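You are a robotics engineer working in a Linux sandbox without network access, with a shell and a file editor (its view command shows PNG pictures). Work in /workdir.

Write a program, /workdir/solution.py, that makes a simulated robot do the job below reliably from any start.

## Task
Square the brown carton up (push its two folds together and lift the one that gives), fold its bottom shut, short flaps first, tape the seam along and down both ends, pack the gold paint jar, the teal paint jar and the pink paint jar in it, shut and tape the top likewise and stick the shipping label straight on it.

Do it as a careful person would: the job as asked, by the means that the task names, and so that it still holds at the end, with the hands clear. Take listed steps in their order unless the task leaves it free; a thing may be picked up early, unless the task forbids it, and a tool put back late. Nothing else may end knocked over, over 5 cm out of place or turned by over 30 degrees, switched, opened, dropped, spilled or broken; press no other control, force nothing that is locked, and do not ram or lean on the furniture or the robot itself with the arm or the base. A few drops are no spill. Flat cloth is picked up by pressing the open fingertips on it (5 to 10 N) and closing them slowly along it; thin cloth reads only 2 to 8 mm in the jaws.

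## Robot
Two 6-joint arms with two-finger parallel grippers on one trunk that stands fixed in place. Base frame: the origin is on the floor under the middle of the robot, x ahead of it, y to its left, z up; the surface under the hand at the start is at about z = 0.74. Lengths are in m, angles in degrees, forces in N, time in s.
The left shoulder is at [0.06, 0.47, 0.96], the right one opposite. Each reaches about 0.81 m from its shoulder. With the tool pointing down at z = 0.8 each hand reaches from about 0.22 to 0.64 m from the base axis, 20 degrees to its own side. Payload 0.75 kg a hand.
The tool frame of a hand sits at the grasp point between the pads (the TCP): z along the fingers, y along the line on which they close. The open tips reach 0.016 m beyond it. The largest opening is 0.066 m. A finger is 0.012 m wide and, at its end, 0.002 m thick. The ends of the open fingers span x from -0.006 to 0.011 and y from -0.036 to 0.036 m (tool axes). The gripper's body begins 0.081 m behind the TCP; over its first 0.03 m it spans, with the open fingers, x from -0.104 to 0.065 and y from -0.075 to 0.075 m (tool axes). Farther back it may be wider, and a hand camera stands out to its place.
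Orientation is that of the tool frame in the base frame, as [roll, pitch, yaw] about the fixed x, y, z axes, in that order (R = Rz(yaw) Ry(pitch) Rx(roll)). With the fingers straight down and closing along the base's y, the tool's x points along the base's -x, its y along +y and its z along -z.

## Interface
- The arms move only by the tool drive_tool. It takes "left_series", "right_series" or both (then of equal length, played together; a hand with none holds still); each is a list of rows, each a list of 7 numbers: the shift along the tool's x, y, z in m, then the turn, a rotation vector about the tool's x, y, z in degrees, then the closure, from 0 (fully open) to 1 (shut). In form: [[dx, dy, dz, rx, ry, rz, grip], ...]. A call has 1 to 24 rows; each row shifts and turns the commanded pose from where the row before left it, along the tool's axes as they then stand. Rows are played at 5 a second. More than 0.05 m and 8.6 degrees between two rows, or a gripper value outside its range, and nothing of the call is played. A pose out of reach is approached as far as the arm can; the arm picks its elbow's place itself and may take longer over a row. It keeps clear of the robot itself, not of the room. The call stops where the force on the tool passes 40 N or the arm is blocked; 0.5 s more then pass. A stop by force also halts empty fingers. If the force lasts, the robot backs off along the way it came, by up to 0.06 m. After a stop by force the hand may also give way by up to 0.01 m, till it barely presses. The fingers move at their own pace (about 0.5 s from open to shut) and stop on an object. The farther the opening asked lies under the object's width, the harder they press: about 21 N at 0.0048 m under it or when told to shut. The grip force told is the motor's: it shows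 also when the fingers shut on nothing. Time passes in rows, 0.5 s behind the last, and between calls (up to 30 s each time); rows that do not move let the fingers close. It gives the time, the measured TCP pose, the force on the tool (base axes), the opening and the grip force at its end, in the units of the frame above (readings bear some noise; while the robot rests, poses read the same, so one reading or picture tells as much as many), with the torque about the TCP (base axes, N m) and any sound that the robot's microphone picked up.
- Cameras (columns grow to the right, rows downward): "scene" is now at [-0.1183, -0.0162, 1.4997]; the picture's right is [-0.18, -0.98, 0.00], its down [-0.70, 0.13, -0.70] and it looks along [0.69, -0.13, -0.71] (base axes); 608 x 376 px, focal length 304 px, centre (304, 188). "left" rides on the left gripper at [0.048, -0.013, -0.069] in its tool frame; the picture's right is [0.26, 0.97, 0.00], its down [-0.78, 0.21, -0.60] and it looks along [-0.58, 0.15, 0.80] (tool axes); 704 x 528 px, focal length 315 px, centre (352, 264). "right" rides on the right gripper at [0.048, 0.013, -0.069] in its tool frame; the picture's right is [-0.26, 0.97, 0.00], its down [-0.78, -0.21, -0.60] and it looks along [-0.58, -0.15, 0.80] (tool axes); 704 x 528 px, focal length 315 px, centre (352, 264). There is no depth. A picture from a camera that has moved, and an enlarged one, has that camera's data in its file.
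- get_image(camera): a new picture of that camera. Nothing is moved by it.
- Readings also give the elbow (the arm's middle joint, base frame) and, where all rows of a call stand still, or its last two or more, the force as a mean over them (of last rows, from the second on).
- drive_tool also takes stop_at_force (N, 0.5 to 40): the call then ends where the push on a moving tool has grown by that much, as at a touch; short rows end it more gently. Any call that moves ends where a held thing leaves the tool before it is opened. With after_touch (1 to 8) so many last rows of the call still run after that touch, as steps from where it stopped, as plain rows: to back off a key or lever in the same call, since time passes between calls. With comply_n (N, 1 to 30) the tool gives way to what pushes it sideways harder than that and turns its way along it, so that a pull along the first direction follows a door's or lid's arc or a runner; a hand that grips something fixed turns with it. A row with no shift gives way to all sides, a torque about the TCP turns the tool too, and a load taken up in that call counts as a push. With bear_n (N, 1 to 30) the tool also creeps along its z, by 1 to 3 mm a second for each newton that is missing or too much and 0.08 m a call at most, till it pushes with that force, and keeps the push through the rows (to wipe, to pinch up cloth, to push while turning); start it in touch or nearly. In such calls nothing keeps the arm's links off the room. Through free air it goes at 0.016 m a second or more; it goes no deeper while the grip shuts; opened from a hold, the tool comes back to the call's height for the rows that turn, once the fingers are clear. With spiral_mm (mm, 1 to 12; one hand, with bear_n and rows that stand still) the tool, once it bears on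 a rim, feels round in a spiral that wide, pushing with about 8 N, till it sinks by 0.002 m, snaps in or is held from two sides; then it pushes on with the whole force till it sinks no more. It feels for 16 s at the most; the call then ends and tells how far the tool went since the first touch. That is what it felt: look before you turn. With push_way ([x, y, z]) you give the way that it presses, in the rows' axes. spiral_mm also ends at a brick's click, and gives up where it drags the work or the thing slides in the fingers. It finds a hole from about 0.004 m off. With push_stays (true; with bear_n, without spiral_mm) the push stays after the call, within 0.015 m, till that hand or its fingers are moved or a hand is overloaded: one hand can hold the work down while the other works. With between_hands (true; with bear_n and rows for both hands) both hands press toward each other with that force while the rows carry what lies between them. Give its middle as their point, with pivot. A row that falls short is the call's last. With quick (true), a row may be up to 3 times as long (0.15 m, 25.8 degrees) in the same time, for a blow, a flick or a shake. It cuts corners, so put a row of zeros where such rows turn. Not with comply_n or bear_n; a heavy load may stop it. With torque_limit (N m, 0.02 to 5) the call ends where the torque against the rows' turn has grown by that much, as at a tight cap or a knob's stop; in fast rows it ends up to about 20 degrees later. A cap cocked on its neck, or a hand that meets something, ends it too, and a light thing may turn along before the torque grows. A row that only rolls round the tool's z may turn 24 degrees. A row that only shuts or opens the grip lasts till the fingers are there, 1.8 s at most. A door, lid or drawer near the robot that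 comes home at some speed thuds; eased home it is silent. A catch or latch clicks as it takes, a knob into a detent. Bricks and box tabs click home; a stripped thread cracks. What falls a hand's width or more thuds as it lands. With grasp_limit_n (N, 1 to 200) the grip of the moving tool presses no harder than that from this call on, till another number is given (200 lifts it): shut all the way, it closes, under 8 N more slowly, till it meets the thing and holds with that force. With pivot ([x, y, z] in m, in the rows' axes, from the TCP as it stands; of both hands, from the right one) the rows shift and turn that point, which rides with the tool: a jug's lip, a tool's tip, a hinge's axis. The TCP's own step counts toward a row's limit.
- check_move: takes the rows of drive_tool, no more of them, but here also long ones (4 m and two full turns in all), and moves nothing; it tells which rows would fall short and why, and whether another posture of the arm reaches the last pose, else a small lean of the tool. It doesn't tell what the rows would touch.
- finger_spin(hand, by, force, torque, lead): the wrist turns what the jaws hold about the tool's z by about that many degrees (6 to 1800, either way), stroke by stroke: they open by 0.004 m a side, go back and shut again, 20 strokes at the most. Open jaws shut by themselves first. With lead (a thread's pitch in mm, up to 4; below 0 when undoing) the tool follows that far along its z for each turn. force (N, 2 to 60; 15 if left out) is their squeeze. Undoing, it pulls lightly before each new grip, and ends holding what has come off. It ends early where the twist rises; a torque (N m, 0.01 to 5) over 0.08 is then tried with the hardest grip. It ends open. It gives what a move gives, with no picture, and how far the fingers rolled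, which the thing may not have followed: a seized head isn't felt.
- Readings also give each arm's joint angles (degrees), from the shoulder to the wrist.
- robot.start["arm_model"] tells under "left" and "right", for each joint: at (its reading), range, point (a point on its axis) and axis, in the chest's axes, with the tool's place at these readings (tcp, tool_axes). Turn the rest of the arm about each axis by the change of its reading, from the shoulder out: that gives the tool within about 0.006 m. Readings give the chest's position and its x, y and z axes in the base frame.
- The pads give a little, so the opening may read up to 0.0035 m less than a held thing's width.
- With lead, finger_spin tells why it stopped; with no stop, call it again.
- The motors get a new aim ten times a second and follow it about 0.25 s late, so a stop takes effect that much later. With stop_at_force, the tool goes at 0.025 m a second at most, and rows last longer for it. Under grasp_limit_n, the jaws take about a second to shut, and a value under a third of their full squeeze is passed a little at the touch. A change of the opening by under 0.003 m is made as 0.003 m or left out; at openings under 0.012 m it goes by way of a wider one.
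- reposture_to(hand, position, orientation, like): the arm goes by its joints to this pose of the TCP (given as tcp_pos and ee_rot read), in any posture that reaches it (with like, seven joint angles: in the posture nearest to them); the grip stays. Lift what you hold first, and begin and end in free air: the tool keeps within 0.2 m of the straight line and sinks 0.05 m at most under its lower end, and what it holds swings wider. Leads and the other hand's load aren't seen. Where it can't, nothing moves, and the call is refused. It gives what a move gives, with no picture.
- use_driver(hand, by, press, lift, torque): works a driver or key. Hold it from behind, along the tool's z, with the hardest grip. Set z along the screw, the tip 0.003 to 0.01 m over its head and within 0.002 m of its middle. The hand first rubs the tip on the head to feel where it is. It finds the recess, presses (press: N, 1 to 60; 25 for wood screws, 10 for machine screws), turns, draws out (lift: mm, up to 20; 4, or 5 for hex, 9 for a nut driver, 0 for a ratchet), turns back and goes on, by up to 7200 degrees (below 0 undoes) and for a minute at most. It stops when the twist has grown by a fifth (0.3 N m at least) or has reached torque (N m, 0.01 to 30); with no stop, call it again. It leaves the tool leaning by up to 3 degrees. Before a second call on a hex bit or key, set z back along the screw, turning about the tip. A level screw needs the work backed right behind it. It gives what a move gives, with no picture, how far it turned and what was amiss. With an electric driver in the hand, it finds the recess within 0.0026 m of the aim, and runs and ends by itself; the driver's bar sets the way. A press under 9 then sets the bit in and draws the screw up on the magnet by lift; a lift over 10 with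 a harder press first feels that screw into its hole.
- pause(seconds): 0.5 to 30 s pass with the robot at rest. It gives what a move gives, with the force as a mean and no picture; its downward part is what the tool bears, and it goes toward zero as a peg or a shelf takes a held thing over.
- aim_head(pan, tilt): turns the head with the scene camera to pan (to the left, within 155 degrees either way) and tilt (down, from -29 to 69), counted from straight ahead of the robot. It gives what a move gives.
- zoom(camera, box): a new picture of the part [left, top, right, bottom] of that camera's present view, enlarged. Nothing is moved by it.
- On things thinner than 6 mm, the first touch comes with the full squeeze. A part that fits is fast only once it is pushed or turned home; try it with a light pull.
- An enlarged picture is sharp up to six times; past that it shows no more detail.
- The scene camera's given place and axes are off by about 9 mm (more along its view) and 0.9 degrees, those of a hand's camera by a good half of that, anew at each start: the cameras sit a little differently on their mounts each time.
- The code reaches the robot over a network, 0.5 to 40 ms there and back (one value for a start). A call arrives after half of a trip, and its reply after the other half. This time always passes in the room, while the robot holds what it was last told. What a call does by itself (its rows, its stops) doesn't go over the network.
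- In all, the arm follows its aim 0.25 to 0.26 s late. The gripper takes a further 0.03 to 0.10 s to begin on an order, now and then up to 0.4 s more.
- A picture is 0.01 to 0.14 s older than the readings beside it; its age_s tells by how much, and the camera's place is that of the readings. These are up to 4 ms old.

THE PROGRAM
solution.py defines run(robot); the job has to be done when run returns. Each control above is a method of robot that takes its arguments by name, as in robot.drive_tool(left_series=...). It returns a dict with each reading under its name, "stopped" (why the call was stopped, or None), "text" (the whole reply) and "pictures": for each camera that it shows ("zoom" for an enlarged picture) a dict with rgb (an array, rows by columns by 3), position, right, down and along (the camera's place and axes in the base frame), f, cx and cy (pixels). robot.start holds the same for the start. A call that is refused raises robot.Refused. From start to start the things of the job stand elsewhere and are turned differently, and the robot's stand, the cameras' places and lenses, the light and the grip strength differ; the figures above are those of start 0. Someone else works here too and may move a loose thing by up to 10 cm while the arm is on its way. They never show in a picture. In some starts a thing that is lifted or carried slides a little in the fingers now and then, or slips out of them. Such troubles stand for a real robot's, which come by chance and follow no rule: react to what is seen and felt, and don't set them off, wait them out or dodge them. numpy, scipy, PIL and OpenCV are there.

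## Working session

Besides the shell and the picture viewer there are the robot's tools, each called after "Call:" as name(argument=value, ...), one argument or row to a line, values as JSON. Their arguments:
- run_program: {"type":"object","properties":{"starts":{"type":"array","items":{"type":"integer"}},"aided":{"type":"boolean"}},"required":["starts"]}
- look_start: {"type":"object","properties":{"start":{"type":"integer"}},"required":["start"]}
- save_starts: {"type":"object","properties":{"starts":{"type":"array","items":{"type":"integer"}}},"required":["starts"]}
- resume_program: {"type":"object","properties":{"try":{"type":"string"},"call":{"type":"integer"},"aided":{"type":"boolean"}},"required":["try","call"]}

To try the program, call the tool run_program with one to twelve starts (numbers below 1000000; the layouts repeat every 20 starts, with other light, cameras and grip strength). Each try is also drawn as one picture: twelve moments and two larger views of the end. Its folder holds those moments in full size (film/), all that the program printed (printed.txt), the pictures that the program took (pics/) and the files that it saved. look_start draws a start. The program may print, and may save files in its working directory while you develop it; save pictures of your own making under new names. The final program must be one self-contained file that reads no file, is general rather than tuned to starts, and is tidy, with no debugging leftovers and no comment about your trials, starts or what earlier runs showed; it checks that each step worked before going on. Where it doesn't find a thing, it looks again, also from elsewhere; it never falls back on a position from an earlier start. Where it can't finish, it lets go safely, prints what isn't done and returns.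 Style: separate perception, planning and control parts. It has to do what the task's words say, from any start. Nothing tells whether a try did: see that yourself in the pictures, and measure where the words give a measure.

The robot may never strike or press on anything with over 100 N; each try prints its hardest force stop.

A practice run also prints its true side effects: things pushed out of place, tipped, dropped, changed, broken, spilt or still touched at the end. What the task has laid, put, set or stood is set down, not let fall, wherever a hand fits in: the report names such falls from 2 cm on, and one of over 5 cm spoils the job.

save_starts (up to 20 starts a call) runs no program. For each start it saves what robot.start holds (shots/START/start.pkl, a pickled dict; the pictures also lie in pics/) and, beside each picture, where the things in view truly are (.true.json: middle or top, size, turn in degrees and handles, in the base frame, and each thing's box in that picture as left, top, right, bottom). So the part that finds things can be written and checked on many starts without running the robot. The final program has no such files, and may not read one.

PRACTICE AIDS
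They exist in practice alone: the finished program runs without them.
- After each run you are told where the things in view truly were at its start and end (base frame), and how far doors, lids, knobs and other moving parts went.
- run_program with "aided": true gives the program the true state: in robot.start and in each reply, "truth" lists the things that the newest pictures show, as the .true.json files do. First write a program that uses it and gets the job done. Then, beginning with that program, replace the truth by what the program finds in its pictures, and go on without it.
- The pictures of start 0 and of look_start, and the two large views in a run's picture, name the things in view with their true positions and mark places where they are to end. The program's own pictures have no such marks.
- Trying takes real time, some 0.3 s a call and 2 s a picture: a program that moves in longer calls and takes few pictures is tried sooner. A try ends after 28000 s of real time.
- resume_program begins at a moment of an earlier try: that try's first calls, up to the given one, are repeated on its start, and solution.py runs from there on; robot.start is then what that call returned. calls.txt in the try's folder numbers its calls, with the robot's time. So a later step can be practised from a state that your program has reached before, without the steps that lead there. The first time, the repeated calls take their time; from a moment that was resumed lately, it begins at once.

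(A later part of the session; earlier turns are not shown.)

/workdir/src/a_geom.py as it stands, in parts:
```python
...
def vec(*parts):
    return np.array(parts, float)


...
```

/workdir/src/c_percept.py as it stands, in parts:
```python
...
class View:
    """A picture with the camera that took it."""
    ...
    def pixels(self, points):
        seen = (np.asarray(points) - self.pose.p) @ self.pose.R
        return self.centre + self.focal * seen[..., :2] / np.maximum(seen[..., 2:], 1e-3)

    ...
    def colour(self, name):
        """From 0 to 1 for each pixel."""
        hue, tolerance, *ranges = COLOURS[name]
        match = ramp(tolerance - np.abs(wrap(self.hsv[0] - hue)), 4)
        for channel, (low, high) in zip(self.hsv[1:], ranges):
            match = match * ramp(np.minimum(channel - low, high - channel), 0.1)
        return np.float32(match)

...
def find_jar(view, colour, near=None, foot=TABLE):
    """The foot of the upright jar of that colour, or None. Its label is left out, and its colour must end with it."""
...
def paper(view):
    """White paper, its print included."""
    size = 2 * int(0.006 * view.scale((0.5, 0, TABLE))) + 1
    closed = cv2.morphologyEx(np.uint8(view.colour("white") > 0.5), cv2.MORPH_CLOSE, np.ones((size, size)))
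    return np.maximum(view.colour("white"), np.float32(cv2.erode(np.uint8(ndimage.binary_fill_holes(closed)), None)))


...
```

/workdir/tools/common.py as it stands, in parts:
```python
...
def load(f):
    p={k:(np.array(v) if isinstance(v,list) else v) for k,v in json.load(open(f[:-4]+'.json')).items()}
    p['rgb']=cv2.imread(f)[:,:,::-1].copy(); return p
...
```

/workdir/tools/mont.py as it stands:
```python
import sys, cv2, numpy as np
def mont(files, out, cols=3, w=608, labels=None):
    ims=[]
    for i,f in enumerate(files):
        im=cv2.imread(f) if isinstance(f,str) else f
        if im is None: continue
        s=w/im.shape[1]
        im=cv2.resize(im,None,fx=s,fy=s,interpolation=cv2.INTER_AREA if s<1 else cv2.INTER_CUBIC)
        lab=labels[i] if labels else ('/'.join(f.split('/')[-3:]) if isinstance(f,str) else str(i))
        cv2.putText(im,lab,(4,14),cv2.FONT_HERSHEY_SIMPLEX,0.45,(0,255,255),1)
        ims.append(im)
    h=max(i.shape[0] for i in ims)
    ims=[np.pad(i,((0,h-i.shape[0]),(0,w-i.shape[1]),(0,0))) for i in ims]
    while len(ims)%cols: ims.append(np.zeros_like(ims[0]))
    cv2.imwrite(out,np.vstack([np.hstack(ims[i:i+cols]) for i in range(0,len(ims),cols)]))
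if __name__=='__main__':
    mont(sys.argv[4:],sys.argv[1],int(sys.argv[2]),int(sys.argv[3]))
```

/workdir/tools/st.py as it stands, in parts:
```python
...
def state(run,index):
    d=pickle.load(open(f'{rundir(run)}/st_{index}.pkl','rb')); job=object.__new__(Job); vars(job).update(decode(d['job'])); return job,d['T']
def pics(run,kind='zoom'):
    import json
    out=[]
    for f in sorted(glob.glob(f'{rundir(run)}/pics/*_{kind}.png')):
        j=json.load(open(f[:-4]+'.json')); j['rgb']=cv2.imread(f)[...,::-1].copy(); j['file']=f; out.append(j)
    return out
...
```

```bash
cd /workdir && cat src/c_percept.py
```

```text
# =====================================================================================================
# Perception
# =====================================================================================================

# hue, its tolerance, and the ranges of saturation and of brightness; the table is grey with brightness 1
COLOURS = {
    "card": (31, 13, (0.22, 0.61), (0.15, 9)),
    "tape": (30, 6.5, (0.6, 9), (0.25, 9)),
    "brown": (31, 13, (0.22, 9), (0.15, 9)),
    "gold": (43, 6.5, (0.5, 9), (0.5, 9)),
    "teal": (177, 20, (0.33, 9), (0.3, 9)),
    "pink": (331, 16, (0.42, 9), (0.4, 9)),
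    "red": (3, 13, (0.42, 9), (0.3, 9)),
    "vivid": (0, 999, (0.33, 9), (0.25, 9)),
    "white": (0, 999, (-9, 0.15), (1.25, 9)),
    "grey": (0, 999, (-9, 0.13), (0.68, 1.3)),
    "dark": (0, 999, (-9, 0.28), (-9, 0.6)),
}


def ramp(excess, width):
    return np.clip(0.5 + excess / width, 0, 1)


class View:
    """A picture with the camera that took it."""

    def __init__(self, picture, mount=Pose((0, 0, 0)), grey=128.0):
        self.picture = picture
        self.pose = Pose(picture["position"], np.column_stack([picture[k] for k in ("right", "down", "along")])) @ mount
        self.focal, self.centre = picture["f"], vec(picture["cx"], picture["cy"]) - 0.5
        self.size = vec(*picture["rgb"].shape[1::-1])
        self.grey = grey

    @cached_property
    def hsv(self):
        balanced = cv2.GaussianBlur(np.float32(self.picture["rgb"] / self.grey), (0, 0), 0.7)
        return cv2.split(cv2.cvtColor(balanced, cv2.COLOR_RGB2HSV))

    def pixels(self, points):
        seen = (np.asarray(points) - self.pose.p) @ self.pose.R
        return self.centre + self.focal * seen[..., :2] / np.maximum(seen[..., 2:], 1e-3)

    def on_level(self, pixels, z):
        """Where the rays through the pixels meet a level."""
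        flat = (np.asarray(pixels, float) - self.centre) / self.focal
        rays = np.concatenate([flat, np.ones_like(flat[..., :1])], -1) @ self.pose.R.T
        return self.pose.p + rays * (z - self.pose.p[2]) / rays[..., 2:]

    def scale(self, point):
        """Pixels to a metre at a point."""
        return self.focal / ((np.asarray(point) - self.pose.p) @ self.pose.R[:, 2])

    def colour(self, name):
        """From 0 to 1 for each pixel."""
        hue, tolerance, *ranges = COLOURS[name]
        match = ramp(tolerance - np.abs(wrap(self.hsv[0] - hue)), 4)
        for channel, (low, high) in zip(self.hsv[1:], ranges):
            match = match * ramp(np.minimum(channel - low, high - channel), 0.1)
        return np.float32(match)

    def mask(self, shape):
        mask = np.zeros(self.picture["rgb"].shape[:2], np.uint8)
        for part in shape:
            corners = np.int32(np.clip(self.pixels(part), -9000, 9000) * 16)
            cv2.fillConvexPoly(mask, cv2.convexHull(corners), 1, cv2.LINE_8, 4)
        return mask

    def at(self, image, points, outside=0.0):
        """The values of an image of this view at points of the room."""
        return sample(image, self.pixels(points), outside)

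    def evidence(self, name):
        """1 where a thing of that colour is, -1 where it is not, 0 where an arm may hide it."""
        return (2 * self.colour(name) - 1) * (1 - self.colour("dark"))


def sample(image, pixels, outside=0.0):
    return ndimage.map_coordinates(image, [pixels[..., 1], pixels[..., 0]], order=1, cval=outside)


def covered(view, evidence, shape):
    mask = view.mask(shape)
    return cv2.mean(evidence, mask)[0] * cv2.countNonZero(mask)


def climb(score, guess, steps, halvings=5):
    """Pattern search for the numbers with the highest score."""
    best, steps = vec(*guess), vec(*steps)
    top = score(best)
    ways = list(np.eye(len(best)))
    ways += [a + sign * b for k, a in enumerate(ways) for b in ways[:k] for sign in (1, -1)]
    for _ in range(halvings + 1):
        for _ in range(12):
            before = top
            for way in ways:
                for sign in (1, -1):
                    while (tried := score(best + sign * way * steps)) > top:
                        best, top = best + sign * way * steps, tried
            if top == before:
                break
        steps = steps / 2
    return best, top


def filled(view, name, shape):
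    """The share of a shape's unhidden part that has the colour."""
    mask = view.mask(shape)
    return cv2.mean(view.colour(name), mask)[0] / max(1e-3, cv2.mean(1 - view.colour("dark") * (1 - view.colour(name)), mask)[0])


# ----- the scene camera's mount and colours -----------------------------------------------------------

def plate_edges():
    """Points on the rear and side edges of the robot's own base plate, and the ways out from them."""
    rear = [((PLATE_REAR, y, PLATE_TOP), (-1, 0, 0)) for y in np.linspace(-0.585, 0.585, 70)]
    sides = [((x, s * PLATE_SIDE, PLATE_TOP), (0, s, 0)) for x in np.linspace(-0.23, -0.08, 25) for s in (1, -1)]
    return (np.array(column, float) for column in zip(*rear, *sides))


def edges_seen(view, reach):
    """The plate's edge points that show as a step from dark to bright, with their pixels and normals."""
    points, ways = plate_edges()
    pixels = view.pixels(points)
    along = view.pixels(points + 0.001 * np.cross(UP, ways)) - pixels
    along /= np.linalg.norm(along, axis=1, keepdims=True) + 1e-9
    normal = along[:, ::-1] * (-1, 1)
    offsets = np.arange(-reach, reach + 0.1, 0.25)
    across = pixels[:, None] + offsets[:, None] * normal[:, None]
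    bright = np.float32(view.picture["rgb"].max(2))
    profile = np.mean([sample(bright, across + k * along[:, None], np.nan) for k in (-1, 0, 1)], 0)
    slope = ndimage.gaussian_filter1d(profile, 3, axis=1, order=1, mode="nearest")
    found = []
    for k in np.flatnonzero(np.isfinite(profile).all(1)):
        peak = slope[k].argmax()
        if 8 <= peak < len(offsets) - 8 and profile[k, peak + 8] > 1.4 * profile[k, peak - 8]:
            before, top, after = slope[k, peak - 1:peak + 2]
            offset = offsets[peak] + 0.125 * (before - after) / (before - 2 * top + after - 1e-9)
            found.append((*points[k], *(pixels[k] + offset * normal[k]), *normal[k]))
    return np.reshape(found, (-1, 7))


def mount_from(pictures):
    """How the scene camera truly sits on its mount, from pictures of the base plate."""
    usual = vec(0.006, 0.006, 0.009, 0.6, 0.6, 0.6)
    numbers = np.zeros(6)

    def mount(x):
        return Pose(x[:3], turn(x[3:]))

    for reach in (16, 7, 4):
        seen = [edges_seen(View(picture, mount(numbers)), reach * picture["f"] / 250) for picture in pictures]

        def misses(x):
            gaps = [np.sum((View(picture, mount(x)).pixels(rows[:, :3]) - rows[:, 3:5]) * rows[:, 5:], 1)
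                    for picture, rows in zip(pictures, seen)]
            return np.concatenate([*gaps, 0.25 * x / usual])

        numbers = optimize.least_squares(misses, numbers, loss="cauchy", f_scale=reach / 10, x_scale=usual).x
    return mount(numbers)


def table_grey(view):
    """The colour of the bare table in this camera."""
    points = block(np.linspace(0.2, 0.6, 40), np.linspace(-0.7, 0.8, 150), (TABLE,))
    colours = np.stack([view.at(np.float32(channel), points) for channel in cv2.split(view.picture["rgb"])], -1)
    pale = colours[colours.min(1) > 0.75 * colours.max(1)]
    return np.median(pale[pale.max(1) > 0.8 * np.median(pale)], 0) if len(pale) > 20 else view.grey


# ----- the things -------------------------------------------------------------------------------------

def blobs(view, mask, z, least):
    """The middles, on a level, of the patches of at least that area (m2) over the table; the largest first."""
    _, _, stats, middles = cv2.connectedComponentsWithStats(np.uint8(mask > 0.5))
    found = [(area / view.scale(point) ** 2, point)
             for area, point in zip(stats[1:, cv2.CC_STAT_AREA], view.on_level(middles[1:], z))]
    return [point for area, point in sorted(found, key=lambda blob: -blob[0])
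            if area > least and 0.17 < point[0] < 0.8 and abs(point[1]) < 0.9]


def find_jar(view, colour, near=None, foot=TABLE):
    """The foot of the upright jar of that colour, or None. Its label is left out, and its colour must end with it."""
    match, evidence = view.colour(colour), view.evidence(colour)
    top, around = [cylinder(0, 0, 0.023, (0.044, JAR_HEIGHT))], [cylinder(0, 0, 0.035, (-0.004, 0.072))]

    def quality(x):
        jar = Pose((*x, foot))
        inside, ring = view.mask(placed(jar, top)), view.mask(placed(jar, around)) & ~view.mask(placed(jar, JAR))
        return cv2.mean(evidence, inside)[0] - 1.5 * cv2.mean(match, ring)[0]

    points = blobs(view, match, foot + 0.05, 0.0005)[:4] if near is None else [near]
    fits = [climb(quality, point[:2], (0.008, 0.008), 4) for point in points]
    place, best = max(fits, key=lambda result: result[1], default=(None, 0))
    return Pose((*place, foot)) if best > 0.45 else None


def fit_on_table(view, layers, starts, height=0.0, steps=(0.016, 0.016, 8)):
    """The place and yaw at which the shapes of the layers, each with its evidence, fit best."""
    def score(x):
        return sum(covered(view, evidence, placed(on_table(*x, height), shape)) for evidence, shape in layers)

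    rough = max((climb(score, start, steps, 1) for start in starts), key=lambda result: result[1])[0]
    return on_table(*climb(score, rough, np.divide(steps, 4), 3)[0], height)


def find_gun(view):
    """The frame of the tape gun as it lies, or None."""
    rolls = blobs(view, view.colour("tape"), TABLE + 0.04, 0.002)
    starts = [(*(roll - rz(yaw) @ (-0.11, 0.058, 0))[:2], yaw) for roll in rolls[:3] for yaw in (-30, 10, 50)]
    if not starts:
        return None
    body = np.maximum(view.evidence("tape"), view.evidence("red"))
    gun = fit_on_table(view, [(view.evidence("red"), GUN_RED), (body, GUN_ROLL)], starts, GUN_AXIS_HEIGHT)
    return gun if filled(view, "red", placed(gun, GUN_RED)) > 0.7 else None


def find_grip(view, tool):
    """How the tape gun stands to the hand's reading, as the tool's pose in the gun's frame; or None.

    A picture does not tell how far off a thing is; that is settled by how much each number usually varies.
    """
    usual = vec(0.018, 0.003, 0.004, 2.5, 2.5, 1, 0.5)
    brown, tape, red = (view.evidence(name) for name in ("brown", "tape", "red"))
    layers = [(np.maximum(brown, red), GUN_ROLL), (tape, GUN_STRIP), (red, GUN_RED)]

    def gun(x):
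        grip = TAKING_GRIP.toward(SWUNG_GRIP, 0.5 + x[6])
        return tool @ Pose((0, 0, 0), grip.R.T) @ Pose(x[:3], turn(x[3:6])) @ Pose(-grip.p)

    def score(x):
        area = sum(covered(view, evidence, placed(gun(x), shape)) for evidence, shape in layers) / view.scale(tool.p) ** 2
        return area - 0.0001 * np.sum((x / usual) ** 2)

    best = max((climb(score, np.r_[np.zeros(6), swing], usual, 3) for swing in (-0.5, 0.5)), key=lambda result: result[1])[0]
    return gun(best).inverse() @ tool if filled(view, "vivid", placed(gun(best), GUN_ROLL + GUN_RED)) > 0.7 else None


def fit_carton(view, evidence, guess, free_skew=False, reach=0.016):
    """The carton that covers the evidence best near a guess, and its score in pixels."""
    def carton(x):
        heading = guess.heading + wrap(x[2] - guess.heading, 180)
        return guess.but(x=x[0], y=x[1], heading=heading, skew=x[3] if free_skew else guess.skew)

    count = 4 if free_skew else 3
    smooth = cv2.GaussianBlur(evidence, (0, 0), 0.0015 * view.scale(guess.pose.p))
    best, score = climb(lambda x: covered(view, smooth, carton(x).shape), (*guess.place, guess.skew)[:count],
                        (reach, reach, 6, 6)[:count], 4)
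    return carton(best), score


def belied(view, carton):
    """Whether the upper side looks wrong for the carton's state. An open end is dark, and the bottom has tape on it."""
    patch = on_table(*carton.place) @ block((-0.05, 0.05), (-0.06, 0.06), (carton.shape[..., 2].max() - TABLE,))
    dark = np.quantile(view.at(view.hsv[2], np.linspace(np.linspace(*patch[:2], 12), np.linspace(*patch[2:], 12), 12)), 0.3) < 0.82
    if carton.roll == STANDING:
        return dark == (carton.flaps == FLAPS_SHUT)
    return dark or (filled(view, "tape", [patch]) > 0.2) != (carton.roll == UPSIDE_DOWN)


def find_carton(view, expected, *others):
    """The carton in the state that fits best, near where it is expected or at any patch of card; or None."""
    evidence = view.evidence("brown")
    elsewhere = (point[:2] for point in blobs(view, view.colour("card"), expected.p[2], 0.015)[:3])
    for x, y in (expected.p[:2], *elsewhere):
        fits = [fit_carton(view, evidence, guess.but(x=x, y=y), guess.may_shear) for guess in (expected, *others)]
        merits = [score * (1 + 0.03 * (k == 0) - 0.2 * belied(view, fit)) for k, (fit, score) in enumerate(fits)]
        carton, score = fits[np.argmax(merits)]
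        inside = view.mask(carton.shape)
        around = view.mask(carton.p + 1.2 * (carton.shape - carton.p)) - inside
        if (carton.x > 0.22 and score > 0.35 * inside.sum() and filled(view, "brown", carton.shape) > 0.85
                and cv2.mean(view.colour("card"), around)[0] < 0.35):
            return carton
    return None


def is_taped(view, carton):
    """Whether tape, which is richer in colour than the card beside it, runs along the seam and down the near wall."""
    pieces = [block((u, u + 0.04), (-0.006, 0.006), (CARD,)) for u in np.arange(-0.1, 0.08, 0.04)]
    pieces += [block((-LENGTH / 2 - CARD,), (-0.006, 0.006), (-0.03, -0.01))]
    right, seam, left = (vec(*(cv2.mean(view.hsv[1], view.mask([carton.rim @ (piece + (0, y, 0))]))[0] for piece in pieces))
                         for y in (-0.055, 0, 0.055))
    return all(seam > 0.6 * (left + right))


def lies_in(view, colour, carton):
    """Whether a fair part of a jar of that colour shows within the carton."""
    inside = carton.pose @ block((-0.06, 0.06), (-WIDTH / 2, WIDTH / 2), (-DEPTH / 2, 0.02))
    return covered(view, view.colour(colour), [inside]) > 0.6 * (JAR_RADIUS * view.scale(carton.p)) ** 2


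def bare_table(view, spot):
    return filled(view, "grey", [cylinder(spot[0], spot[1], 0.05, (TABLE,))])


def cloths(view):
    """The rough bulk of each brightly coloured thing on the table."""
    vivid = np.uint8(view.colour("vivid") * (1 - view.colour("brown")) > 0.5)
    shape = []
    for outline in cv2.findContours(vivid, cv2.RETR_EXTERNAL, cv2.CHAIN_APPROX_SIMPLE)[0]:
        points = view.on_level(cv2.convexHull(outline)[:, 0], TABLE + 0.02)
        middle = points.mean(0)
        if cv2.contourArea(outline) > 0.007 * view.scale(middle) ** 2 and 0.2 < middle[0] < 0.8:
            shape.append(points + 0.03 * UP)
    return shape


def paper(view):
    """White paper, its print included."""
    size = 2 * int(0.006 * view.scale((0.5, 0, TABLE))) + 1
    closed = cv2.morphologyEx(np.uint8(view.colour("white") > 0.5), cv2.MORPH_CLOSE, np.ones((size, size)))
    return np.maximum(view.colour("white"), np.float32(cv2.erode(np.uint8(ndimage.binary_fill_holes(closed)), None)))


def find_label(view, z, yaws=(-25, 0, 25), near=None):
    """The frame of the label where it lies level, x along it, or None."""
    sheet = paper(view)
    best, found = 0.6, None
    for middle in blobs(view, sheet, z, 0.003)[:5]:
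        if near is not None and norm(middle[:2] - near[:2]) > 0.12:
            continue
        label = fit_on_table(view, [(2 * sheet - 1, LABEL)], [(*middle[:2], yaw) for yaw in yaws], z - TABLE, (0.008, 0.008, 8))
        inside = view.mask(placed(label, LABEL))
        ring = view.mask(placed(label, [LABEL[0] * 1.3])) - inside
        quality = cv2.mean(sheet, inside)[0] - cv2.mean(sheet, ring)[0]
        if quality > best:
            best, found = quality, label
    return found


def find_hanging_label(view, pinch):
    """Where, across and in yaw, the label truly hangs from a pinch on its near end; or None."""
    sheet, usual = paper(view), vec(0.008, 0.015, 5, 6)
    evidence = np.maximum(2 * sheet - 1, view.colour("dark") - 1)

    def shape(x):
        return placed(pinch @ Pose((x[0], x[1], 0), rz(x[2]) @ ry(LABEL_DROOP + x[3])) @ Pose((-LABEL_PINCH, 0, 0)), LABEL)

    best, area = climb(lambda x: covered(view, evidence, shape(x)) / view.scale(pinch.p) ** 2 - 0.00003 * np.sum((x / usual) ** 2),
                       np.zeros(4), usual, 4)
    return pinch @ Pose((0, best[1], 0), rz(best[2])) if area > 0.2 * LABEL_LENGTH * LABEL_WIDTH else None


def find_leaflet(view):
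    """The middle of the foot of the leaflet that stands behind the work, x toward its back, or None."""
    sheet = paper(view)
    middles = blobs(view, sheet, TABLE + 0.13, 0.03)
    starts = [(middle[0] - 0.067, middle[1], 0) for middle in middles if abs(middle[1]) < 0.5]
    return fit_on_table(view, [(2 * sheet - 1, LEAFLET)], starts) if starts else None


def find_table_edge(view):
    """How far ahead the table begins."""
    xs = np.arange(0.2, 0.36, 0.004)
    top = np.maximum(view.colour("grey"), view.colour("white"))
    bare = np.array([np.quantile(view.at(top, block((x,), np.linspace(-0.45, 0.45, 60), (TABLE,))), 0.8) for x in xs])
    return xs[np.flatnonzero(np.r_[True, bare[1:] < 0.7])[-1]]


class Eyes:
    """Takes the pictures."""

    HEAD, NECK = vec(-0.207, 0, 1.49), 0.083
    SECTORS = ((0, 52), (-30, 52), (30, 52))

    def __init__(self, robot):
        self.robot, self.mount, self.grey, self.last = robot, Pose((0, 0, 0)), 128.0, None
        self.hand_greys = {hand: table_grey(View(robot.start["pictures"][hand])) for hand in HANDS}

    def picture(self, camera):
        return self.robot.get_image(camera=camera)["pictures"][camera]

    def wide(self, pan, tilt):
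        self.robot.aim_head(pan=pan, tilt=tilt)
        self.last = View(self.picture("scene"), self.mount, self.grey)
        return self.last

    def calibrate(self):
        self.mount = mount_from([self.wide(pan, 66).picture for pan in (-130, -70, 70, 130)])
        self.grey = table_grey(self.wide(*self.SECTORS[0]))
        return View(self.last.picture, self.mount, self.grey)

    def close_up(self, point, radius):
        """An enlarged view of what lies within the radius of the point."""
        way = point - self.HEAD
        out = norm(way[:2]) - self.NECK
        self.robot.aim_head(pan=float(atan(way[1], way[0])), tilt=float(min(69, atan(-way[2], out))))
        middle = self.last.size / 2
        half = middle * min(1, radius * self.last.focal / np.hypot(out, way[2]) / middle[1])
        box = [int(round(edge)) for edge in (*(middle - half), *(middle + half))]
        return View(self.robot.zoom(camera="scene", box=box)["pictures"]["zoom"], self.mount, self.grey)

    def from_hand(self, hand):
        return View(self.picture(hand), grey=self.hand_greys[hand])

    def find(self, finder, radius, near=None):
        """What the finder makes of a close look: near a point first, then wherever a wide look shows the thing."""
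        found = None if near is None else finder(self.close_up(near, radius))
        if found is not None and norm((found.p - near)[:2]) < radius / 3:
            return found
        for sector in self.SECTORS:
            found = found or finder(self.wide(*sector))
            if found is not None and (found := finder(self.close_up(found.p, radius))) is not None:
                return found
        return None
```

```bash
cd /workdir && cat src/z_dev.py | head -120; cat tools/st.py; ls runs/104_start47 runs/104_start47/pics
```

```text
# ---------------- development harness (not part of the final program) ----------------
import pickle, os, sys, time, traceback, dataclasses
np.set_printoptions(precision=4, suppress=True, linewidth=250)
_LOG = open('log.txt', 'w')
def log(*a): print(*a, file=_LOG, flush=True)
def mm(v): return '[' + ' '.join(str(int(round(x * 1000))) for x in np.ravel(v)) + ']'
def ii(v): return '[' + ' '.join(str(int(round(x))) for x in np.ravel(v)) + ']'
def true_carton(T, top=False):
    """pose in the program's convention, skew, flap angles"""
    T = {n[13:]: t for n, t in T.items() if n.startswith('brown carton') and 'inside' not in n}
    if len(T) < 4: return None
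    th = [t['now'] if n != 'back wall' else 180 - t['now'] for n, t in T.items() if n.endswith('wall')]; th = th[0] if th else 90
    s = .15 * vec(-cos(th), sin(th), 0); n = vec(sin(th), cos(th), 0); h = .00175
    mid = {'front': -s / 2 - (0, h, 0), 'back': s / 2 + (0, h, 0), 'left': vec(.11, 0, 0) + h * n, 'right': vec(-.11, 0, 0) - h * n}; a = []; b = []
    for name, t in T.items():
        w = name.split()
        if not w: a.append(mid['front']); b.append(t['centre'])
        elif w[-1] == 'wall': a.append(mid[w[0]]); b.append(t['centre'])
        elif w[-1] == 'flap': a.append(mid[w[0]] + vec(0, 0, (.048 if w[0] in ('front', 'back') else .044) * (1 if w[1] == 'top' else -1))); b.append(t['pivot'])
    a, b = np.array(a), np.array(b); R = Rotation.align_vectors(b - b.mean(0), a - a.mean(0))[0].as_matrix()
    K = Pose(b.mean(0) - R @ a.mean(0), R @ np.diag((-1, -1, 1) if top else (-1, 1, -1)))
    return K, (th - 90 if top else 90 - th), {''.join(w[0] for w in n.split()): t['now'] for n, t in T.items() if n.endswith('flap')}
def heading_roll(K):
    heading = atan(K.R[1, 0], K.R[0, 0]) + 90; z = rz(-heading) @ K.R[:, 2]
    return wrap(heading), wrap(atan(z[0], z[2]) + 90) - 90, np.degrees(np.arcsin(K.R[2, 0]))
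class Spy:
    def __init__(s, robot):
        s._r = robot; s.start = robot.start; s.Refused = robot.Refused; s.n = 0; s.T = {}; s.fresh = {}; s.job = None; s.hist = {}; s.cT = {}; s.upd(robot.start); s.last = ''
    def upd(s, r):
        if r.get('truth'): s.fresh = {t['name']: t for t in r['truth']}; s.T.update(s.fresh); s.hist[s.n] = s.fresh
        if true_carton(s.fresh): s.cT = s.fresh
    def top(s): return not s.job.carton.is_tube
    def carton(s):
        t = true_carton(s.fresh, s.top())
        if not t: return ''
        K, skew, fl = t
        return f"C{mm(K.p)} hrt{ii(heading_roll(K))} sk{skew:.0f} " + ' '.join(f'{k}={v:.0f}' for k, v in sorted(fl.items()) if abs(v) > 2.5)
    def where(s):
        f = sys._getframe(2); out = []
        while f:
            if isinstance(f.f_locals.get('self'), Job) and f.f_code.co_name not in ('attempt', 'succeeds', '<lambda>', '<genexpr>'): out.append(f'{f.f_code.co_name}:{f.f_lineno}')
            f = f.f_back
        return out[0] if out else ''
    def __getattr__(s, name):
        def f(**kw):
            try: r = getattr(s._r, name)(**kw)
            except s.Refused as e: s.n += 1; log(f'#{s.n} !! REFUSED', name, e); raise
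            s.n += 1; s.upd(r); line = f"#{s.n} {s.where()}"
            if name == 'drive_tool':
                for h in HANDS:
                    if h + '_series' in kw:
                        p = np.array(r[h + '_tcp_pos']); w = s.job.arms.want(h); R = Rotation.from_euler('xyz', r[h + '_ee_rot'], degrees=True).as_matrix(); rot = turn_of(R @ w.R.T)
                        line += f" |{h[0]} p{mm(p)} e{mm(p - w.p)}" + (f" r{ii(rot)}" if norm(rot) > 2.5 else '') + f" F{ii(r[h + '_ft_force'])} w{r[h + '_width'] * 1000:.1f}"
                c = s.carton()
                log(line, '|| ' + c if c != s.last else '', s.extra()); s.last = c
            elif name in ('zoom', 'get_image'): log(line, name, kw.get('camera'))
            extra = [l for l in r['text'].split('\n') if 'heard' in l or 'out of reach' in l or 'would meet' in l]
            if r.get('stopped') or extra: log(f'#{s.n} !!', r.get('stopped') or '', ' '.join(extra)[:260])
            return r
        return f
    def roller(s):
        g = s.fresh.get('red tape gun')
        if not g or g['centre'][2] < .8 or not g.get('handles'): return None
        Gm = s.job.arms.pose('right') @ SWUNG_GRIP.inverse(); I = Gm.inverse(); a, b = I @ g['centre'], I @ g['handles'][0]; e = a - b
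        R = ry(atan(-e[2], e[0])) @ rz(atan(e[1], norm(e[::2])) - 10); return Gm @ Pose((a + b) / 2 - R @ (-.188, .042, 0), R)
    def extra(s):
        G = s.roller() if s.job.arms.opening('right') > .015 and s.where().startswith(('roll', 'tape_')) else None
        if G:
            G = s.job.carton.rim.inverse() @ G if not (t := true_carton(s.fresh, s.top())) else (t[0] @ Pose((0, 0, .048))).inverse() @ G; n = G.R[:, 0]
            return f"roller{mm(G.p)} lean{atan(n[0], -n[2]):.0f} side{atan(n[1], norm(n[::2])):.0f}"
        if 'label' in s.where() and (t := s.fresh.get('shipping label')):
            K = true_carton(s.cT, True); rel = K and norm((K[0].inverse() @ t['centre'])[:2]) < .15
            return f"label{mm(K[0].inverse() @ t['centre']) + 'rel' if rel else mm(t['centre'])} yaw{wrap(t['yaw'] + 90 - (K[0].yaw if rel else 0), 180):.0f} tilt{t['tilt']} z{mm(t['foot_top_z'])}"
        if 'jar' in s.where() and (t := true_carton(s.fresh, s.top())) and s.top():
            return ' '.join(f"{c}{mm(t[0].inverse() @ j['centre'])}t{j['tilt']}" for c in JARS if (j := s.fresh.get(c + ' paint jar')) and norm((t[0].inverse() @ j['centre'])[:2]) < .12)
        return ''
def encode(o):
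    if isinstance(o, Pose): return ('@Pose', o.p, o.R)
    if isinstance(o, Carton): return ('@Carton', dataclasses.astuple(o))
    if isinstance(o, (View, Arm, Arms, Eyes)): return ('@' + type(o).__name__, encode({k: v for k, v in vars(o).items() if k not in ('robot', 'reading', 'hsv')}))
    if isinstance(o, dict): return {k: encode(v) for k, v in o.items()}
    if isinstance(o, list): return [encode(v) for v in o]
    return o
def decode(o):
    if isinstance(o, tuple) and o and isinstance(o[0], str) and o[0][0] == '@':
        if o[0] == '@Pose': return Pose(*o[1:])
        if o[0] == '@Carton': return Carton(*o[1])
        x = object.__new__(globals()[o[0][1:]]); vars(x).update(decode(o[1])); vars(x).pop('hsv', 0); return x
    if isinstance(o, dict): return {k: decode(v) for k, v in o.items()}
    if isinstance(o, list): return [decode(v) for v in o]
    return o
def spied(name, after):
    old = getattr(Job, name)
    def new(job, *a, **k):
        r = old(job, *a, **k); after(job, job.arms.robot, r, *a); return r
    setattr(Job, name, new)
def _carton(job, spy, r, *a):
    t = true_carton(spy.cT, spy.top()); c = job.carton
    log('>> saw carton', mm((c.x, c.y)), f'h{c.heading:.1f} roll{c.roll:.0f} sk{c.skew:.1f} fl{c.flaps[1]}', *(('ERR', mm(c.p - t[0].p), f'h{wrap(c.heading - heading_roll(t[0])[0]):.1f} sk{c.skew - t[1]:.1f}') if t else ()))
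def _jar(job, spy, r, colour):
    t = spy.fresh.get(colour + ' paint jar'); log('>> saw', colour, mm(r[:2]), *(('ERR', mm((r - t['centre'])[:2]), 'tilt', t['tilt']) if t else ()))
def _gun(job, spy, r):
    t = spy.fresh.get('red tape gun'); G = t and Pose(t['centre'], rz(t['yaw'])) @ Pose((.1415, -.0505, 0))
    log('>> saw gun', mm(r.p[:2]), f'{r.yaw:.0f}', *(('ERR at grip', mm(G.inverse() @ (r @ TAKING_GRIP.p) - TAKING_GRIP.p), f'{r.yaw - G.yaw:.1f}') if t else ()))
def _label(job, spy, r):
    t = spy.fresh.get('shipping label'); log('>> saw label', mm(r.p[:2]), f'{r.yaw:.0f}', *(('ERR', mm(r.p - t['centre']), f"{wrap(r.yaw - t['yaw'] - 90, 180):.1f}") if t else ()))
def _grip(job, spy, r):
    r = job.grip
    G = job.arms.pose('right') @ r.inverse(); t = spy.roller(); I = job.carton.rim.inverse()
    log('>> saw grip', mm(r.p), f'pitch{atan(r.R[0, 2], -r.R[2, 2]):.0f} roller', mm(I @ G.p), *(('ERR', mm(I @ G.p - I @ t.p)) if t else ()), f"grip{job.arms.reading['right_gripper_force']}")
    _GRIPS.append(dict(view=encode(job.eyes.zoomed), tool=encode(job.arms.pose('right')), true=encode(t), carton=encode(job.carton))); pickle.dump(_GRIPS, open('grips.pkl', 'wb'))
_GRIPS = []; _close_up = Eyes.close_up
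def _cu(eyes, *a): Eyes.zoomed = _close_up(eyes, *a); return Eyes.zoomed
Eyes.close_up = _cu
for _n, _f in (('see_grip', _grip), ('see_carton', _carton), ('see_jar', _jar), ('see_gun', _gun), ('see_label', _label)): spied(_n, _f)
def _logged(name):
    old = globals()[name]
    def new(*a, **k):
        r = old(*a, **k); log('>>', name, f'{mm(r.p)} {r.yaw:.0f}' if isinstance(r, Pose) else r); return r
"""load a saved job state offline: job, T = state('087', 6)"""
import glob,pickle,sys,time,os
os.makedirs('/tmp/st',exist_ok=True); _cwd=os.getcwd(); os.chdir('/tmp/st')
for f in ('a_geom','b_things','c_percept','d_plan','e_control','f_job','z_dev'): exec(compile(open(f'/workdir/src/{f}.py').read(),f,'exec'))
os.chdir(_cwd)
def rundir(run): return f'/workdir/runs/{run}' if os.path.isdir(f'/workdir/runs/{run}') else sorted(glob.glob(f'/workdir/runs/{run}*'))[0]
def state(run,index):
    d=pickle.load(open(f'{rundir(run)}/st_{index}.pkl','rb')); job=object.__new__(Job); vars(job).update(decode(d['job'])); return job,d['T']
def pics(run,kind='zoom'):
    import json
    out=[]
    for f in sorted(glob.glob(f'{rundir(run)}/pics/*_{kind}.png')):
        j=json.load(open(f[:-4]+'.json')); j['rgb']=cv2.imread(f)[...,::-1].copy(); j['file']=f; out.append(j)
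    return out
r2=lambda x:round(float(x),2)
runs/104_start47:
calls.txt
film
film.png
log.txt
pics
printed.txt
seen.pkl
solution.py
st_0.pkl
st_1.pkl
truth.pkl

runs/104_start47/pics:
000_left.json
000_left.png
000_right.json
000_right.png
000_scene.json
000_scene.png
006_scene.json
006_scene.png
008_scene.json
008_scene.png
010_scene.json
010_scene.png
012_scene.json
012_scene.png
014_scene.json
014_scene.png
016_scene.json
016_scene.png
018_zoom.json
018_zoom.png
020_zoom.json
020_zoom.png
023_zoom.json
023_zoom.png
028_left.json
028_left.png
038_zoom.json
038_zoom.png
043_left.json
043_left.png
053_zoom.json
053_zoom.png
058_left.json
058_left.png
```

```bash
cd /workdir && sed -n 120,160p src/z_dev.py; grep -E ">>|take_jar" runs/104_start47/log.txt | cut -c1-170; python3 tools/mont.py v/m.png 3 1500 runs/104_start47/pics/023_zoom.png runs/104_start47/pics/028_left.png runs/104_start47/pics/058_left.png
```

```text
        r = old(*a, **k); log('>>', name, f'{mm(r.p)} {r.yaw:.0f}' if isinstance(r, Pose) else r); return r
    globals()[name] = new
for _n in ('find_hanging_label', 'find_label', 'is_taped', 'lies_in', 'find_leaflet', 'table_grey', 'find_table_edge'): _logged(_n)
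_filled = filled
def filled(view, name, shape):
    r = _filled(view, name, shape)
    if sys._getframe(1).f_code.co_name in ('hover_over_gun', 'stick_label'): log('>> filled', name, f'{r:.2f}')
    return r
_SEEN = []; _SPY = []; _find_carton = find_carton
def find_carton(view, guess, *a):
    r = _find_carton(view, guess, *a)
    if _SPY: _SEEN.append(dict(view=encode(view), guess=encode(guess), others=encode(list(a)), found=encode(r), T=_SPY[0].cT, n=_SPY[0].n))
    return r
def _plan(name):
    old = globals()[name]
    def new(*a, **k):
        t = time.time(); r = old(*a, **k)
        f = lambda x: f'C{mm((x.x, x.y))}h{x.heading:.0f}' if isinstance(x, Carton) else np.round(x, 3).tolist() if isinstance(x, (float, np.ndarray)) else x
        log('>>', name, *map(f, r if isinstance(r, tuple) else [r]), f'strain {_STRAIN[0]:.2f} ({time.time() - t:.0f}s)'); return r
    globals()[name] = new
_STRAIN = [0]; _easiest = easiest
def easiest(strain, *a):
    x = _easiest(strain, *a); _STRAIN[0] = strain(x); return x
for _n in [n for n in globals() if n.startswith('plan_')]: _plan(_n)
def run(robot):
    spy = Spy(robot); job = spy.job = Job(spy); first = 0; t0 = time.time(); _SPY[:] = [spy]
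    if RESUME:
        d = pickle.load(open(RESUME, 'rb')); vars(job).update(decode(d['job'])); spy.n = d['n']; first = d['index']; spy.T = {**d['T'], **spy.T}; spy.cT = spy.cT or d['T']
        job.arms.robot = job.eyes.robot = spy; job.arms.reading = robot.start
    steps = job.steps(); vars(job).setdefault('jar_home', None); vars(job).setdefault('overbends', list(OVERBENT_SKEWS)); [vars(a).setdefault('parked', True) for a in job.arms.arms.values()]; vars(job.eyes).setdefault('hand_greys', dict(left=128., right=128.))
    global print
    print = lambda *a, **k: __builtins__['print'](*a, **k) if k else (log('>> SAYS', *a), sys.stdout.write(' '.join(map(str, a)) + '\n'))
    try:
        for index in range(first, min(len(steps), STOP + 1) + 1):
            pickle.dump(dict(job=encode(vars(job)), n=spy.n, index=index, T=spy.T), open(f'st_{index}.pkl', 'wb'))
            if index == min(len(steps), STOP + 1): log(f'=== {index} END (after call {spy.n}, t={job.arms.reading["time_s"]}, real {time.time() - t0:.0f})'); break
            log(f'=== {index} {steps[index][0]} (after call {spy.n}, t={job.arms.reading["time_s"]}, real {time.time() - t0:.0f})')
            if not job.attempt(*steps[index]): log('=== GAVE UP'); break
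    except Exception: log('=== CRASH', traceback.format_exc()); sys.stdout.write(traceback.format_exc()[-600:])
    pickle.dump(spy.hist, open('truth.pkl', 'wb')); pickle.dump(_SEEN, open('seen.pkl', 'wb'))
    if BLIND_END: robot.aim_head(pan=0, tilt=-29); robot.get_image(camera='scene')
>> table_grey [116.7614 117.8491 115.4331]
>> table_grey [116.2817 121.3098 119.884 ]
>> table_grey [115.9266 118.9654 117.4848]
>> find_table_edge 0.21600000000000003
>> find_leaflet None
>> find_label [566 7 815] -8
>> find_label [566 7 815] -7
>> saw label [566 7] -7 ERR [-1 -1 0] 0.5
>> saw gun [602 -654] -4
>> saw gold [287 4] ERR [-4 -1] tilt 0
>> plan_parking [0.356, 0.44, 0.74] strain 0.00 (4s)
#22 take_jar:1586 |l p[441 268 1119] e[-5 1 1] F[-13 6 -8] w66.0  
#23 take_jar:1586 |l p[285 5 901] e[-2 1 0] F[2 -3 4] w66.0 || C[370 -238 746] hrt[-10 -90 0] sk88  
#24 take_jar:1587 |l p[286 4 842] e[-1 0 1] F[2 -3 4] w66.0  
#25 take_jar:1589 get_image left
>> SAYS Trying to move the gold jar aside: the jar was moved.
>> saw gold [287 3] ERR [-4 -2] tilt 0
>> plan_parking [0.356, 0.44, 0.74] strain 0.00 (3s)
#34 take_jar:1586 |l p[313 46 1054] e[3 0 -1] F[-9 15 -8] w66.0 || C[369 -238 747] hrt[-10 -90 0] sk88  
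#35 take_jar:1586 |l p[286 3 899] e[-1 -1 -2] F[2 -2 3] w66.0 || C[370 -238 746] hrt[-10 -90 0] sk88  
#36 take_jar:1587 |l p[286 3 840] e[-1 -1 0] F[0 0 3] w66.0  
#37 take_jar:1589 get_image left
>> SAYS Trying to move the gold jar aside: the jar was moved.
>> saw gold [287 3] ERR [-4 -2] tilt 0
>> plan_parking [0.356, 0.44, 0.74] strain 0.00 (3s)
#46 take_jar:1586 |l p[312 44 1055] e[2 -2 0] F[-9 18 -8] w66.0 || C[369 -238 747] hrt[-10 -90 0] sk88  
#47 take_jar:1586 |l p[290 2 905] e[2 -2 4] F[2 -3 4] w66.0 || C[370 -238 746] hrt[-10 -90 0] sk88  
#48 take_jar:1587 |l p[288 2 843] e[0 -1 2] F[1 -3 4] w66.0  
#49 take_jar:1589 get_image left
>> SAYS Trying to move the gold jar aside: the jar was moved.
```

View /workdir/v/m.png

```text
read_image /workdir/v/m.png failed: ret.returncode=1, ret.stderr=b'convert: the picture is 4500x1125 pixels; each side may be at most 4096\n'
```

```bash
cd /workdir && python3 tools/mont.py v/m.png 3 500 runs/104_start47/pics/023_zoom.png runs/104_start47/pics/028_left.png runs/104_start47/pics/058_left.png
```

```text
(no output)
```

View /workdir/v/m.png

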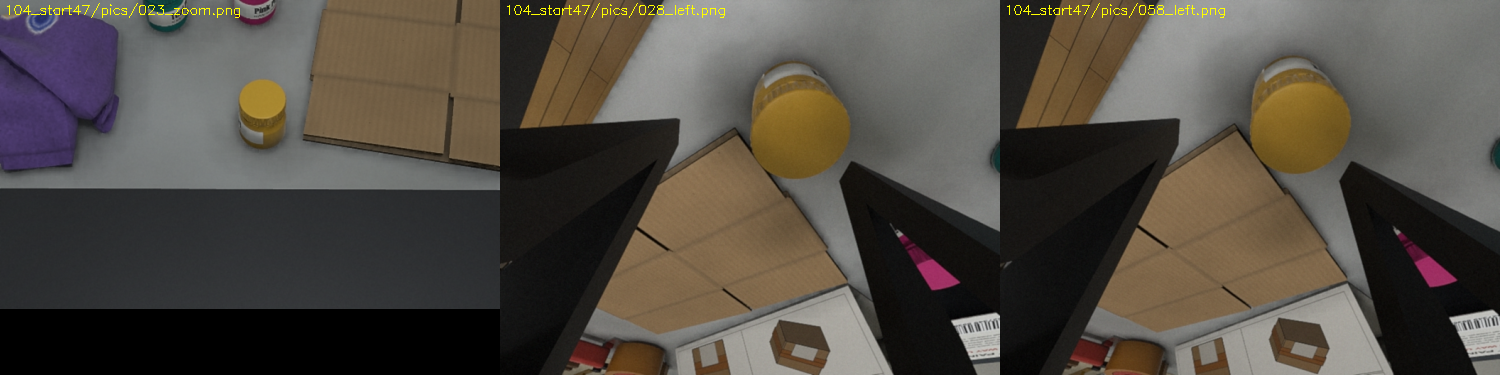

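```bash
cd /workdir && cat > /tmp/a.py <<'E'
exec(open('tools/st.py').read())
job,T=state('104_start47',1)
for p in pics('104_start47','left')[1:]:
    v=View(p,grey=job.eyes.hand_greys['left']); foot=vec(.287,.004,.74)
    print(find_jar(v,'gold',foot) and find_jar(v,'gold',foot).p, find_jar(v,'gold') and find_jar(v,'gold').p, v.pixels(foot+(0,0,.064)), [round(float(c[180,425]),2) for c in v.hsv], [round(float(c[260,330]),2) for c in v.hsv])
cv2.imwrite('v/a.png',np.uint8(v.colour('gold')*255))
p=pics('104_start47','scene')[5]; print(p['file'])
v=View(p,job.eyes.mount,job.eyes.grey); cv2.imwrite('v/b.png',np.uint8(paper(v)*255)); cv2.imwrite('v/c.png',p['rgb'][...,::-1])
E
python3 /tmp/a.py; python3 tools/mont.py v/m.png 3 500 v/a.png v/b.png v/c.png; grep -h "find_leaflet" runs/10[34]_*/log.txt | sort | uniq -c
```

```text
[0.306 0.021 0.74 ] [0.3062 0.0207 0.74  ] [355.3187 199.8048] [39.9, 0.74, 1.08] [31.77, 0.4, 1.12]
[0.3065 0.0205 0.74  ] [0.3066 0.0208 0.74  ] [355.6467 197.7856] [39.73, 0.73, 1.14] [31.53, 0.41, 1.16]
[0.306 0.021 0.74 ] [0.3062 0.0211 0.74  ] [354.6289 191.6908] [40.15, 0.74, 1.06] [32.31, 0.41, 1.1]
/workdir/runs/104_start47/pics/014_scene.png
      4 >> find_leaflet None
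      1 >> find_leaflet [548 -164 740] -3
      1 >> find_leaflet [552 -88 740] -2
      1 >> find_leaflet [556 -274 740] -3
      1 >> find_leaflet [563 -254 740] 1
      1 >> find_leaflet [564 -251 740] 1
      1 >> find_leaflet [566 -204 740] 0
      1 >> find_leaflet [567 -153 740] 2
      1 >> find_leaflet [569 -150 740] -0
      1 >> find_leaflet [574 -206 740] 0
      1 >> find_leaflet [585 -266 740] 2
      1 >> find_leaflet [594 -283 740] 2
      1 >> find_leaflet [599 -151 740] 2
      1 >> find_leaflet [600 -282 740] 2
      1 >> find_leaflet [611 -153 740] 6
      1 >> find_leaflet [615 -249 740] -2
      1 >> find_leaflet [618 -254 740] 2
      1 >> find_leaflet [656 -152 740] 1
      1 >> find_leaflet [664 -154 740] 1
      1 >> find_leaflet [668 -30 740] 3
      1 >> find_leaflet [803 -201 740] 0
```

View /workdir/v/m.png

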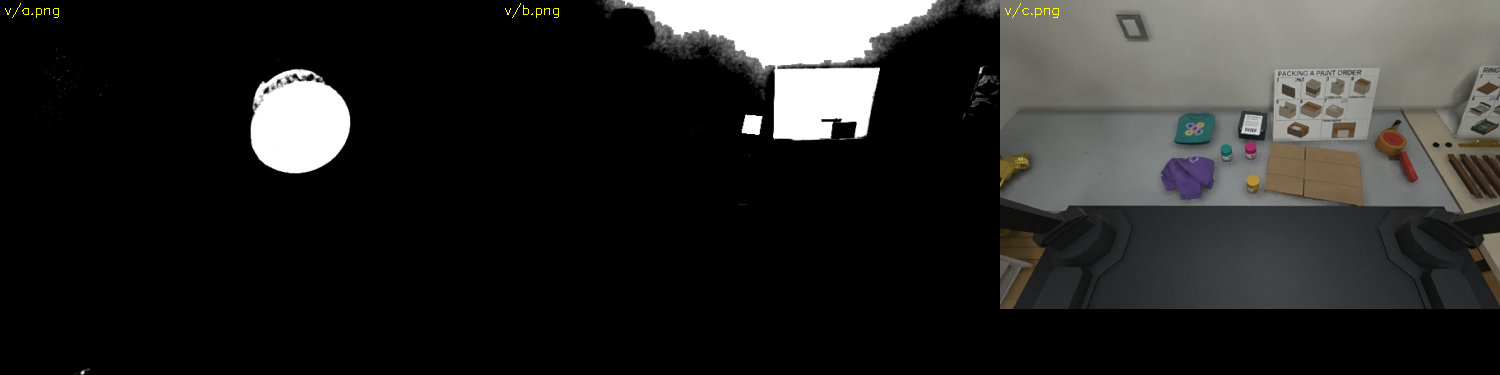

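```bash
cd /workdir && grep -E "saw gun|^=== (8|16|18)|filled" runs/104_start43/log.txt | cut -c1-150; python3 - <<'E'
import pickle
h=pickle.load(open('runs/104_start43/truth.pkl','rb'))
last=None
for n,T in sorted(h.items()):
    g=T.get('red tape gun')
    if g and g['centre'][2]<.78:
        k=(tuple(round(x,3) for x in g['centre']),g['yaw'],g.get('tilt'))
        if k!=last: print(n,k)
        last=k
E
grep -n "def gun_pickup" -A22 src/d_plan.py
```

```text
>> saw gun [559 -446] 5
=== 8 shut and tape the bottom (after call 203, t=364.6, real 472)
>> saw gun [560 -446] 5
>> filled vivid 0.97
>> saw gun [552 -359] 24
=== 16 shut and tape the top (after call 463, t=890.7, real 1297)
>> saw gun [552 -358] 24
>> filled vivid 0.97
>> saw gun [544 -356] 25
=== 18 leave the tape gun in its place (after call 629, t=1198.8, real 1801)
>> saw gun [545 -360] 24
>> filled vivid 0.97
>> saw gun [542 -364] 24
>> saw gun [542 -363] 24
>> filled vivid 0.97
>> saw gun [544 -363] 24
>> saw gun [543 -363] 24
>> filled vivid 0.97
>> saw gun [546 -361] 24
>> saw gun [546 -361] 24
>> filled vivid 0.97
>> saw gun [543 -363] 24
>> saw gun [544 -363] 24
>> filled vivid 0.97
>> saw gun [544 -363] 24
>> saw gun [545 -362] 24
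>> filled vivid 0.97
>> saw gun [544 -360] 25
>> saw gun [544 -361] 24
>> filled vivid 0.97
>> saw gun [546 -362] 24
>> saw gun [546 -362] 24
>> filled vivid 0.97
>> saw gun [544 -361] 24
>> saw gun [545 -360] 24
>> filled vivid 0.97
>> saw gun [543 -362] 24
56 ((0.417, -0.412, 0.769), 6.0, 0)
226 ((0.397, -0.367, 0.769), 35.0, 0)
288 ((0.405, -0.373, 0.771), 25.0, 3)
289 ((0.405, -0.375, 0.769), 25.0, 0)
486 ((0.392, -0.351, 0.769), 32.0, 0)
553 ((0.397, -0.374, 0.77), 25.0, 2)
554 ((0.398, -0.375, 0.769), 25.0, 0)
187:def gun_pickup(gun, askew=16):
188-    """The ways down to the handle, up with the gun on its nose, and round till its roll faces the work.
189-
190-    The hand keeps askew to the arm by that much, so that the wrist is never straight.
191-    """
192-    grip = gun @ TAKING_GRIP.p
193-    yaw = max(gun.yaw, bearing("right", grip) + askew)
194-
195-    def at(pitch, swing=0.0, up=0.0, lag=0.0):
196-        nose = rz(yaw + swing) @ ry(pitch) @ (vec(0.012, 0.0315, -GUN_AXIS_HEIGHT) - TAKING_GRIP.p)
197-        return Pose((*grip[:2], TABLE - nose[2] + up), rz(yaw + swing) @ ry(lag) @ TAKING_GRIP.R)
198-
199-    return ([at(0, up=0.065), at(0)], [at(pitch, pitch / 2) for pitch in (10, 20, 30, 34)],
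200-            [at(pitch, swing, up, pitch - 26) for pitch, swing, up in
201-             ((50, 35, 0.05), (65, 70, 0.1), (65, 100, 0.14), (65, 130, 0.14))])
202-
203-
204-def roller_at(carton, along, z, lean, across=0.0):
205-    """The gun's frame with the roller over the seam; the handle leans toward the robot."""
206-    return carton.rim @ Pose((along, across, z), ry(-lean) @ np.column_stack([(0, 0, -1), (1, 0, 0), (0, -1, 0)]))
207-
208-
209-def taping(carton, grip, *point):
```

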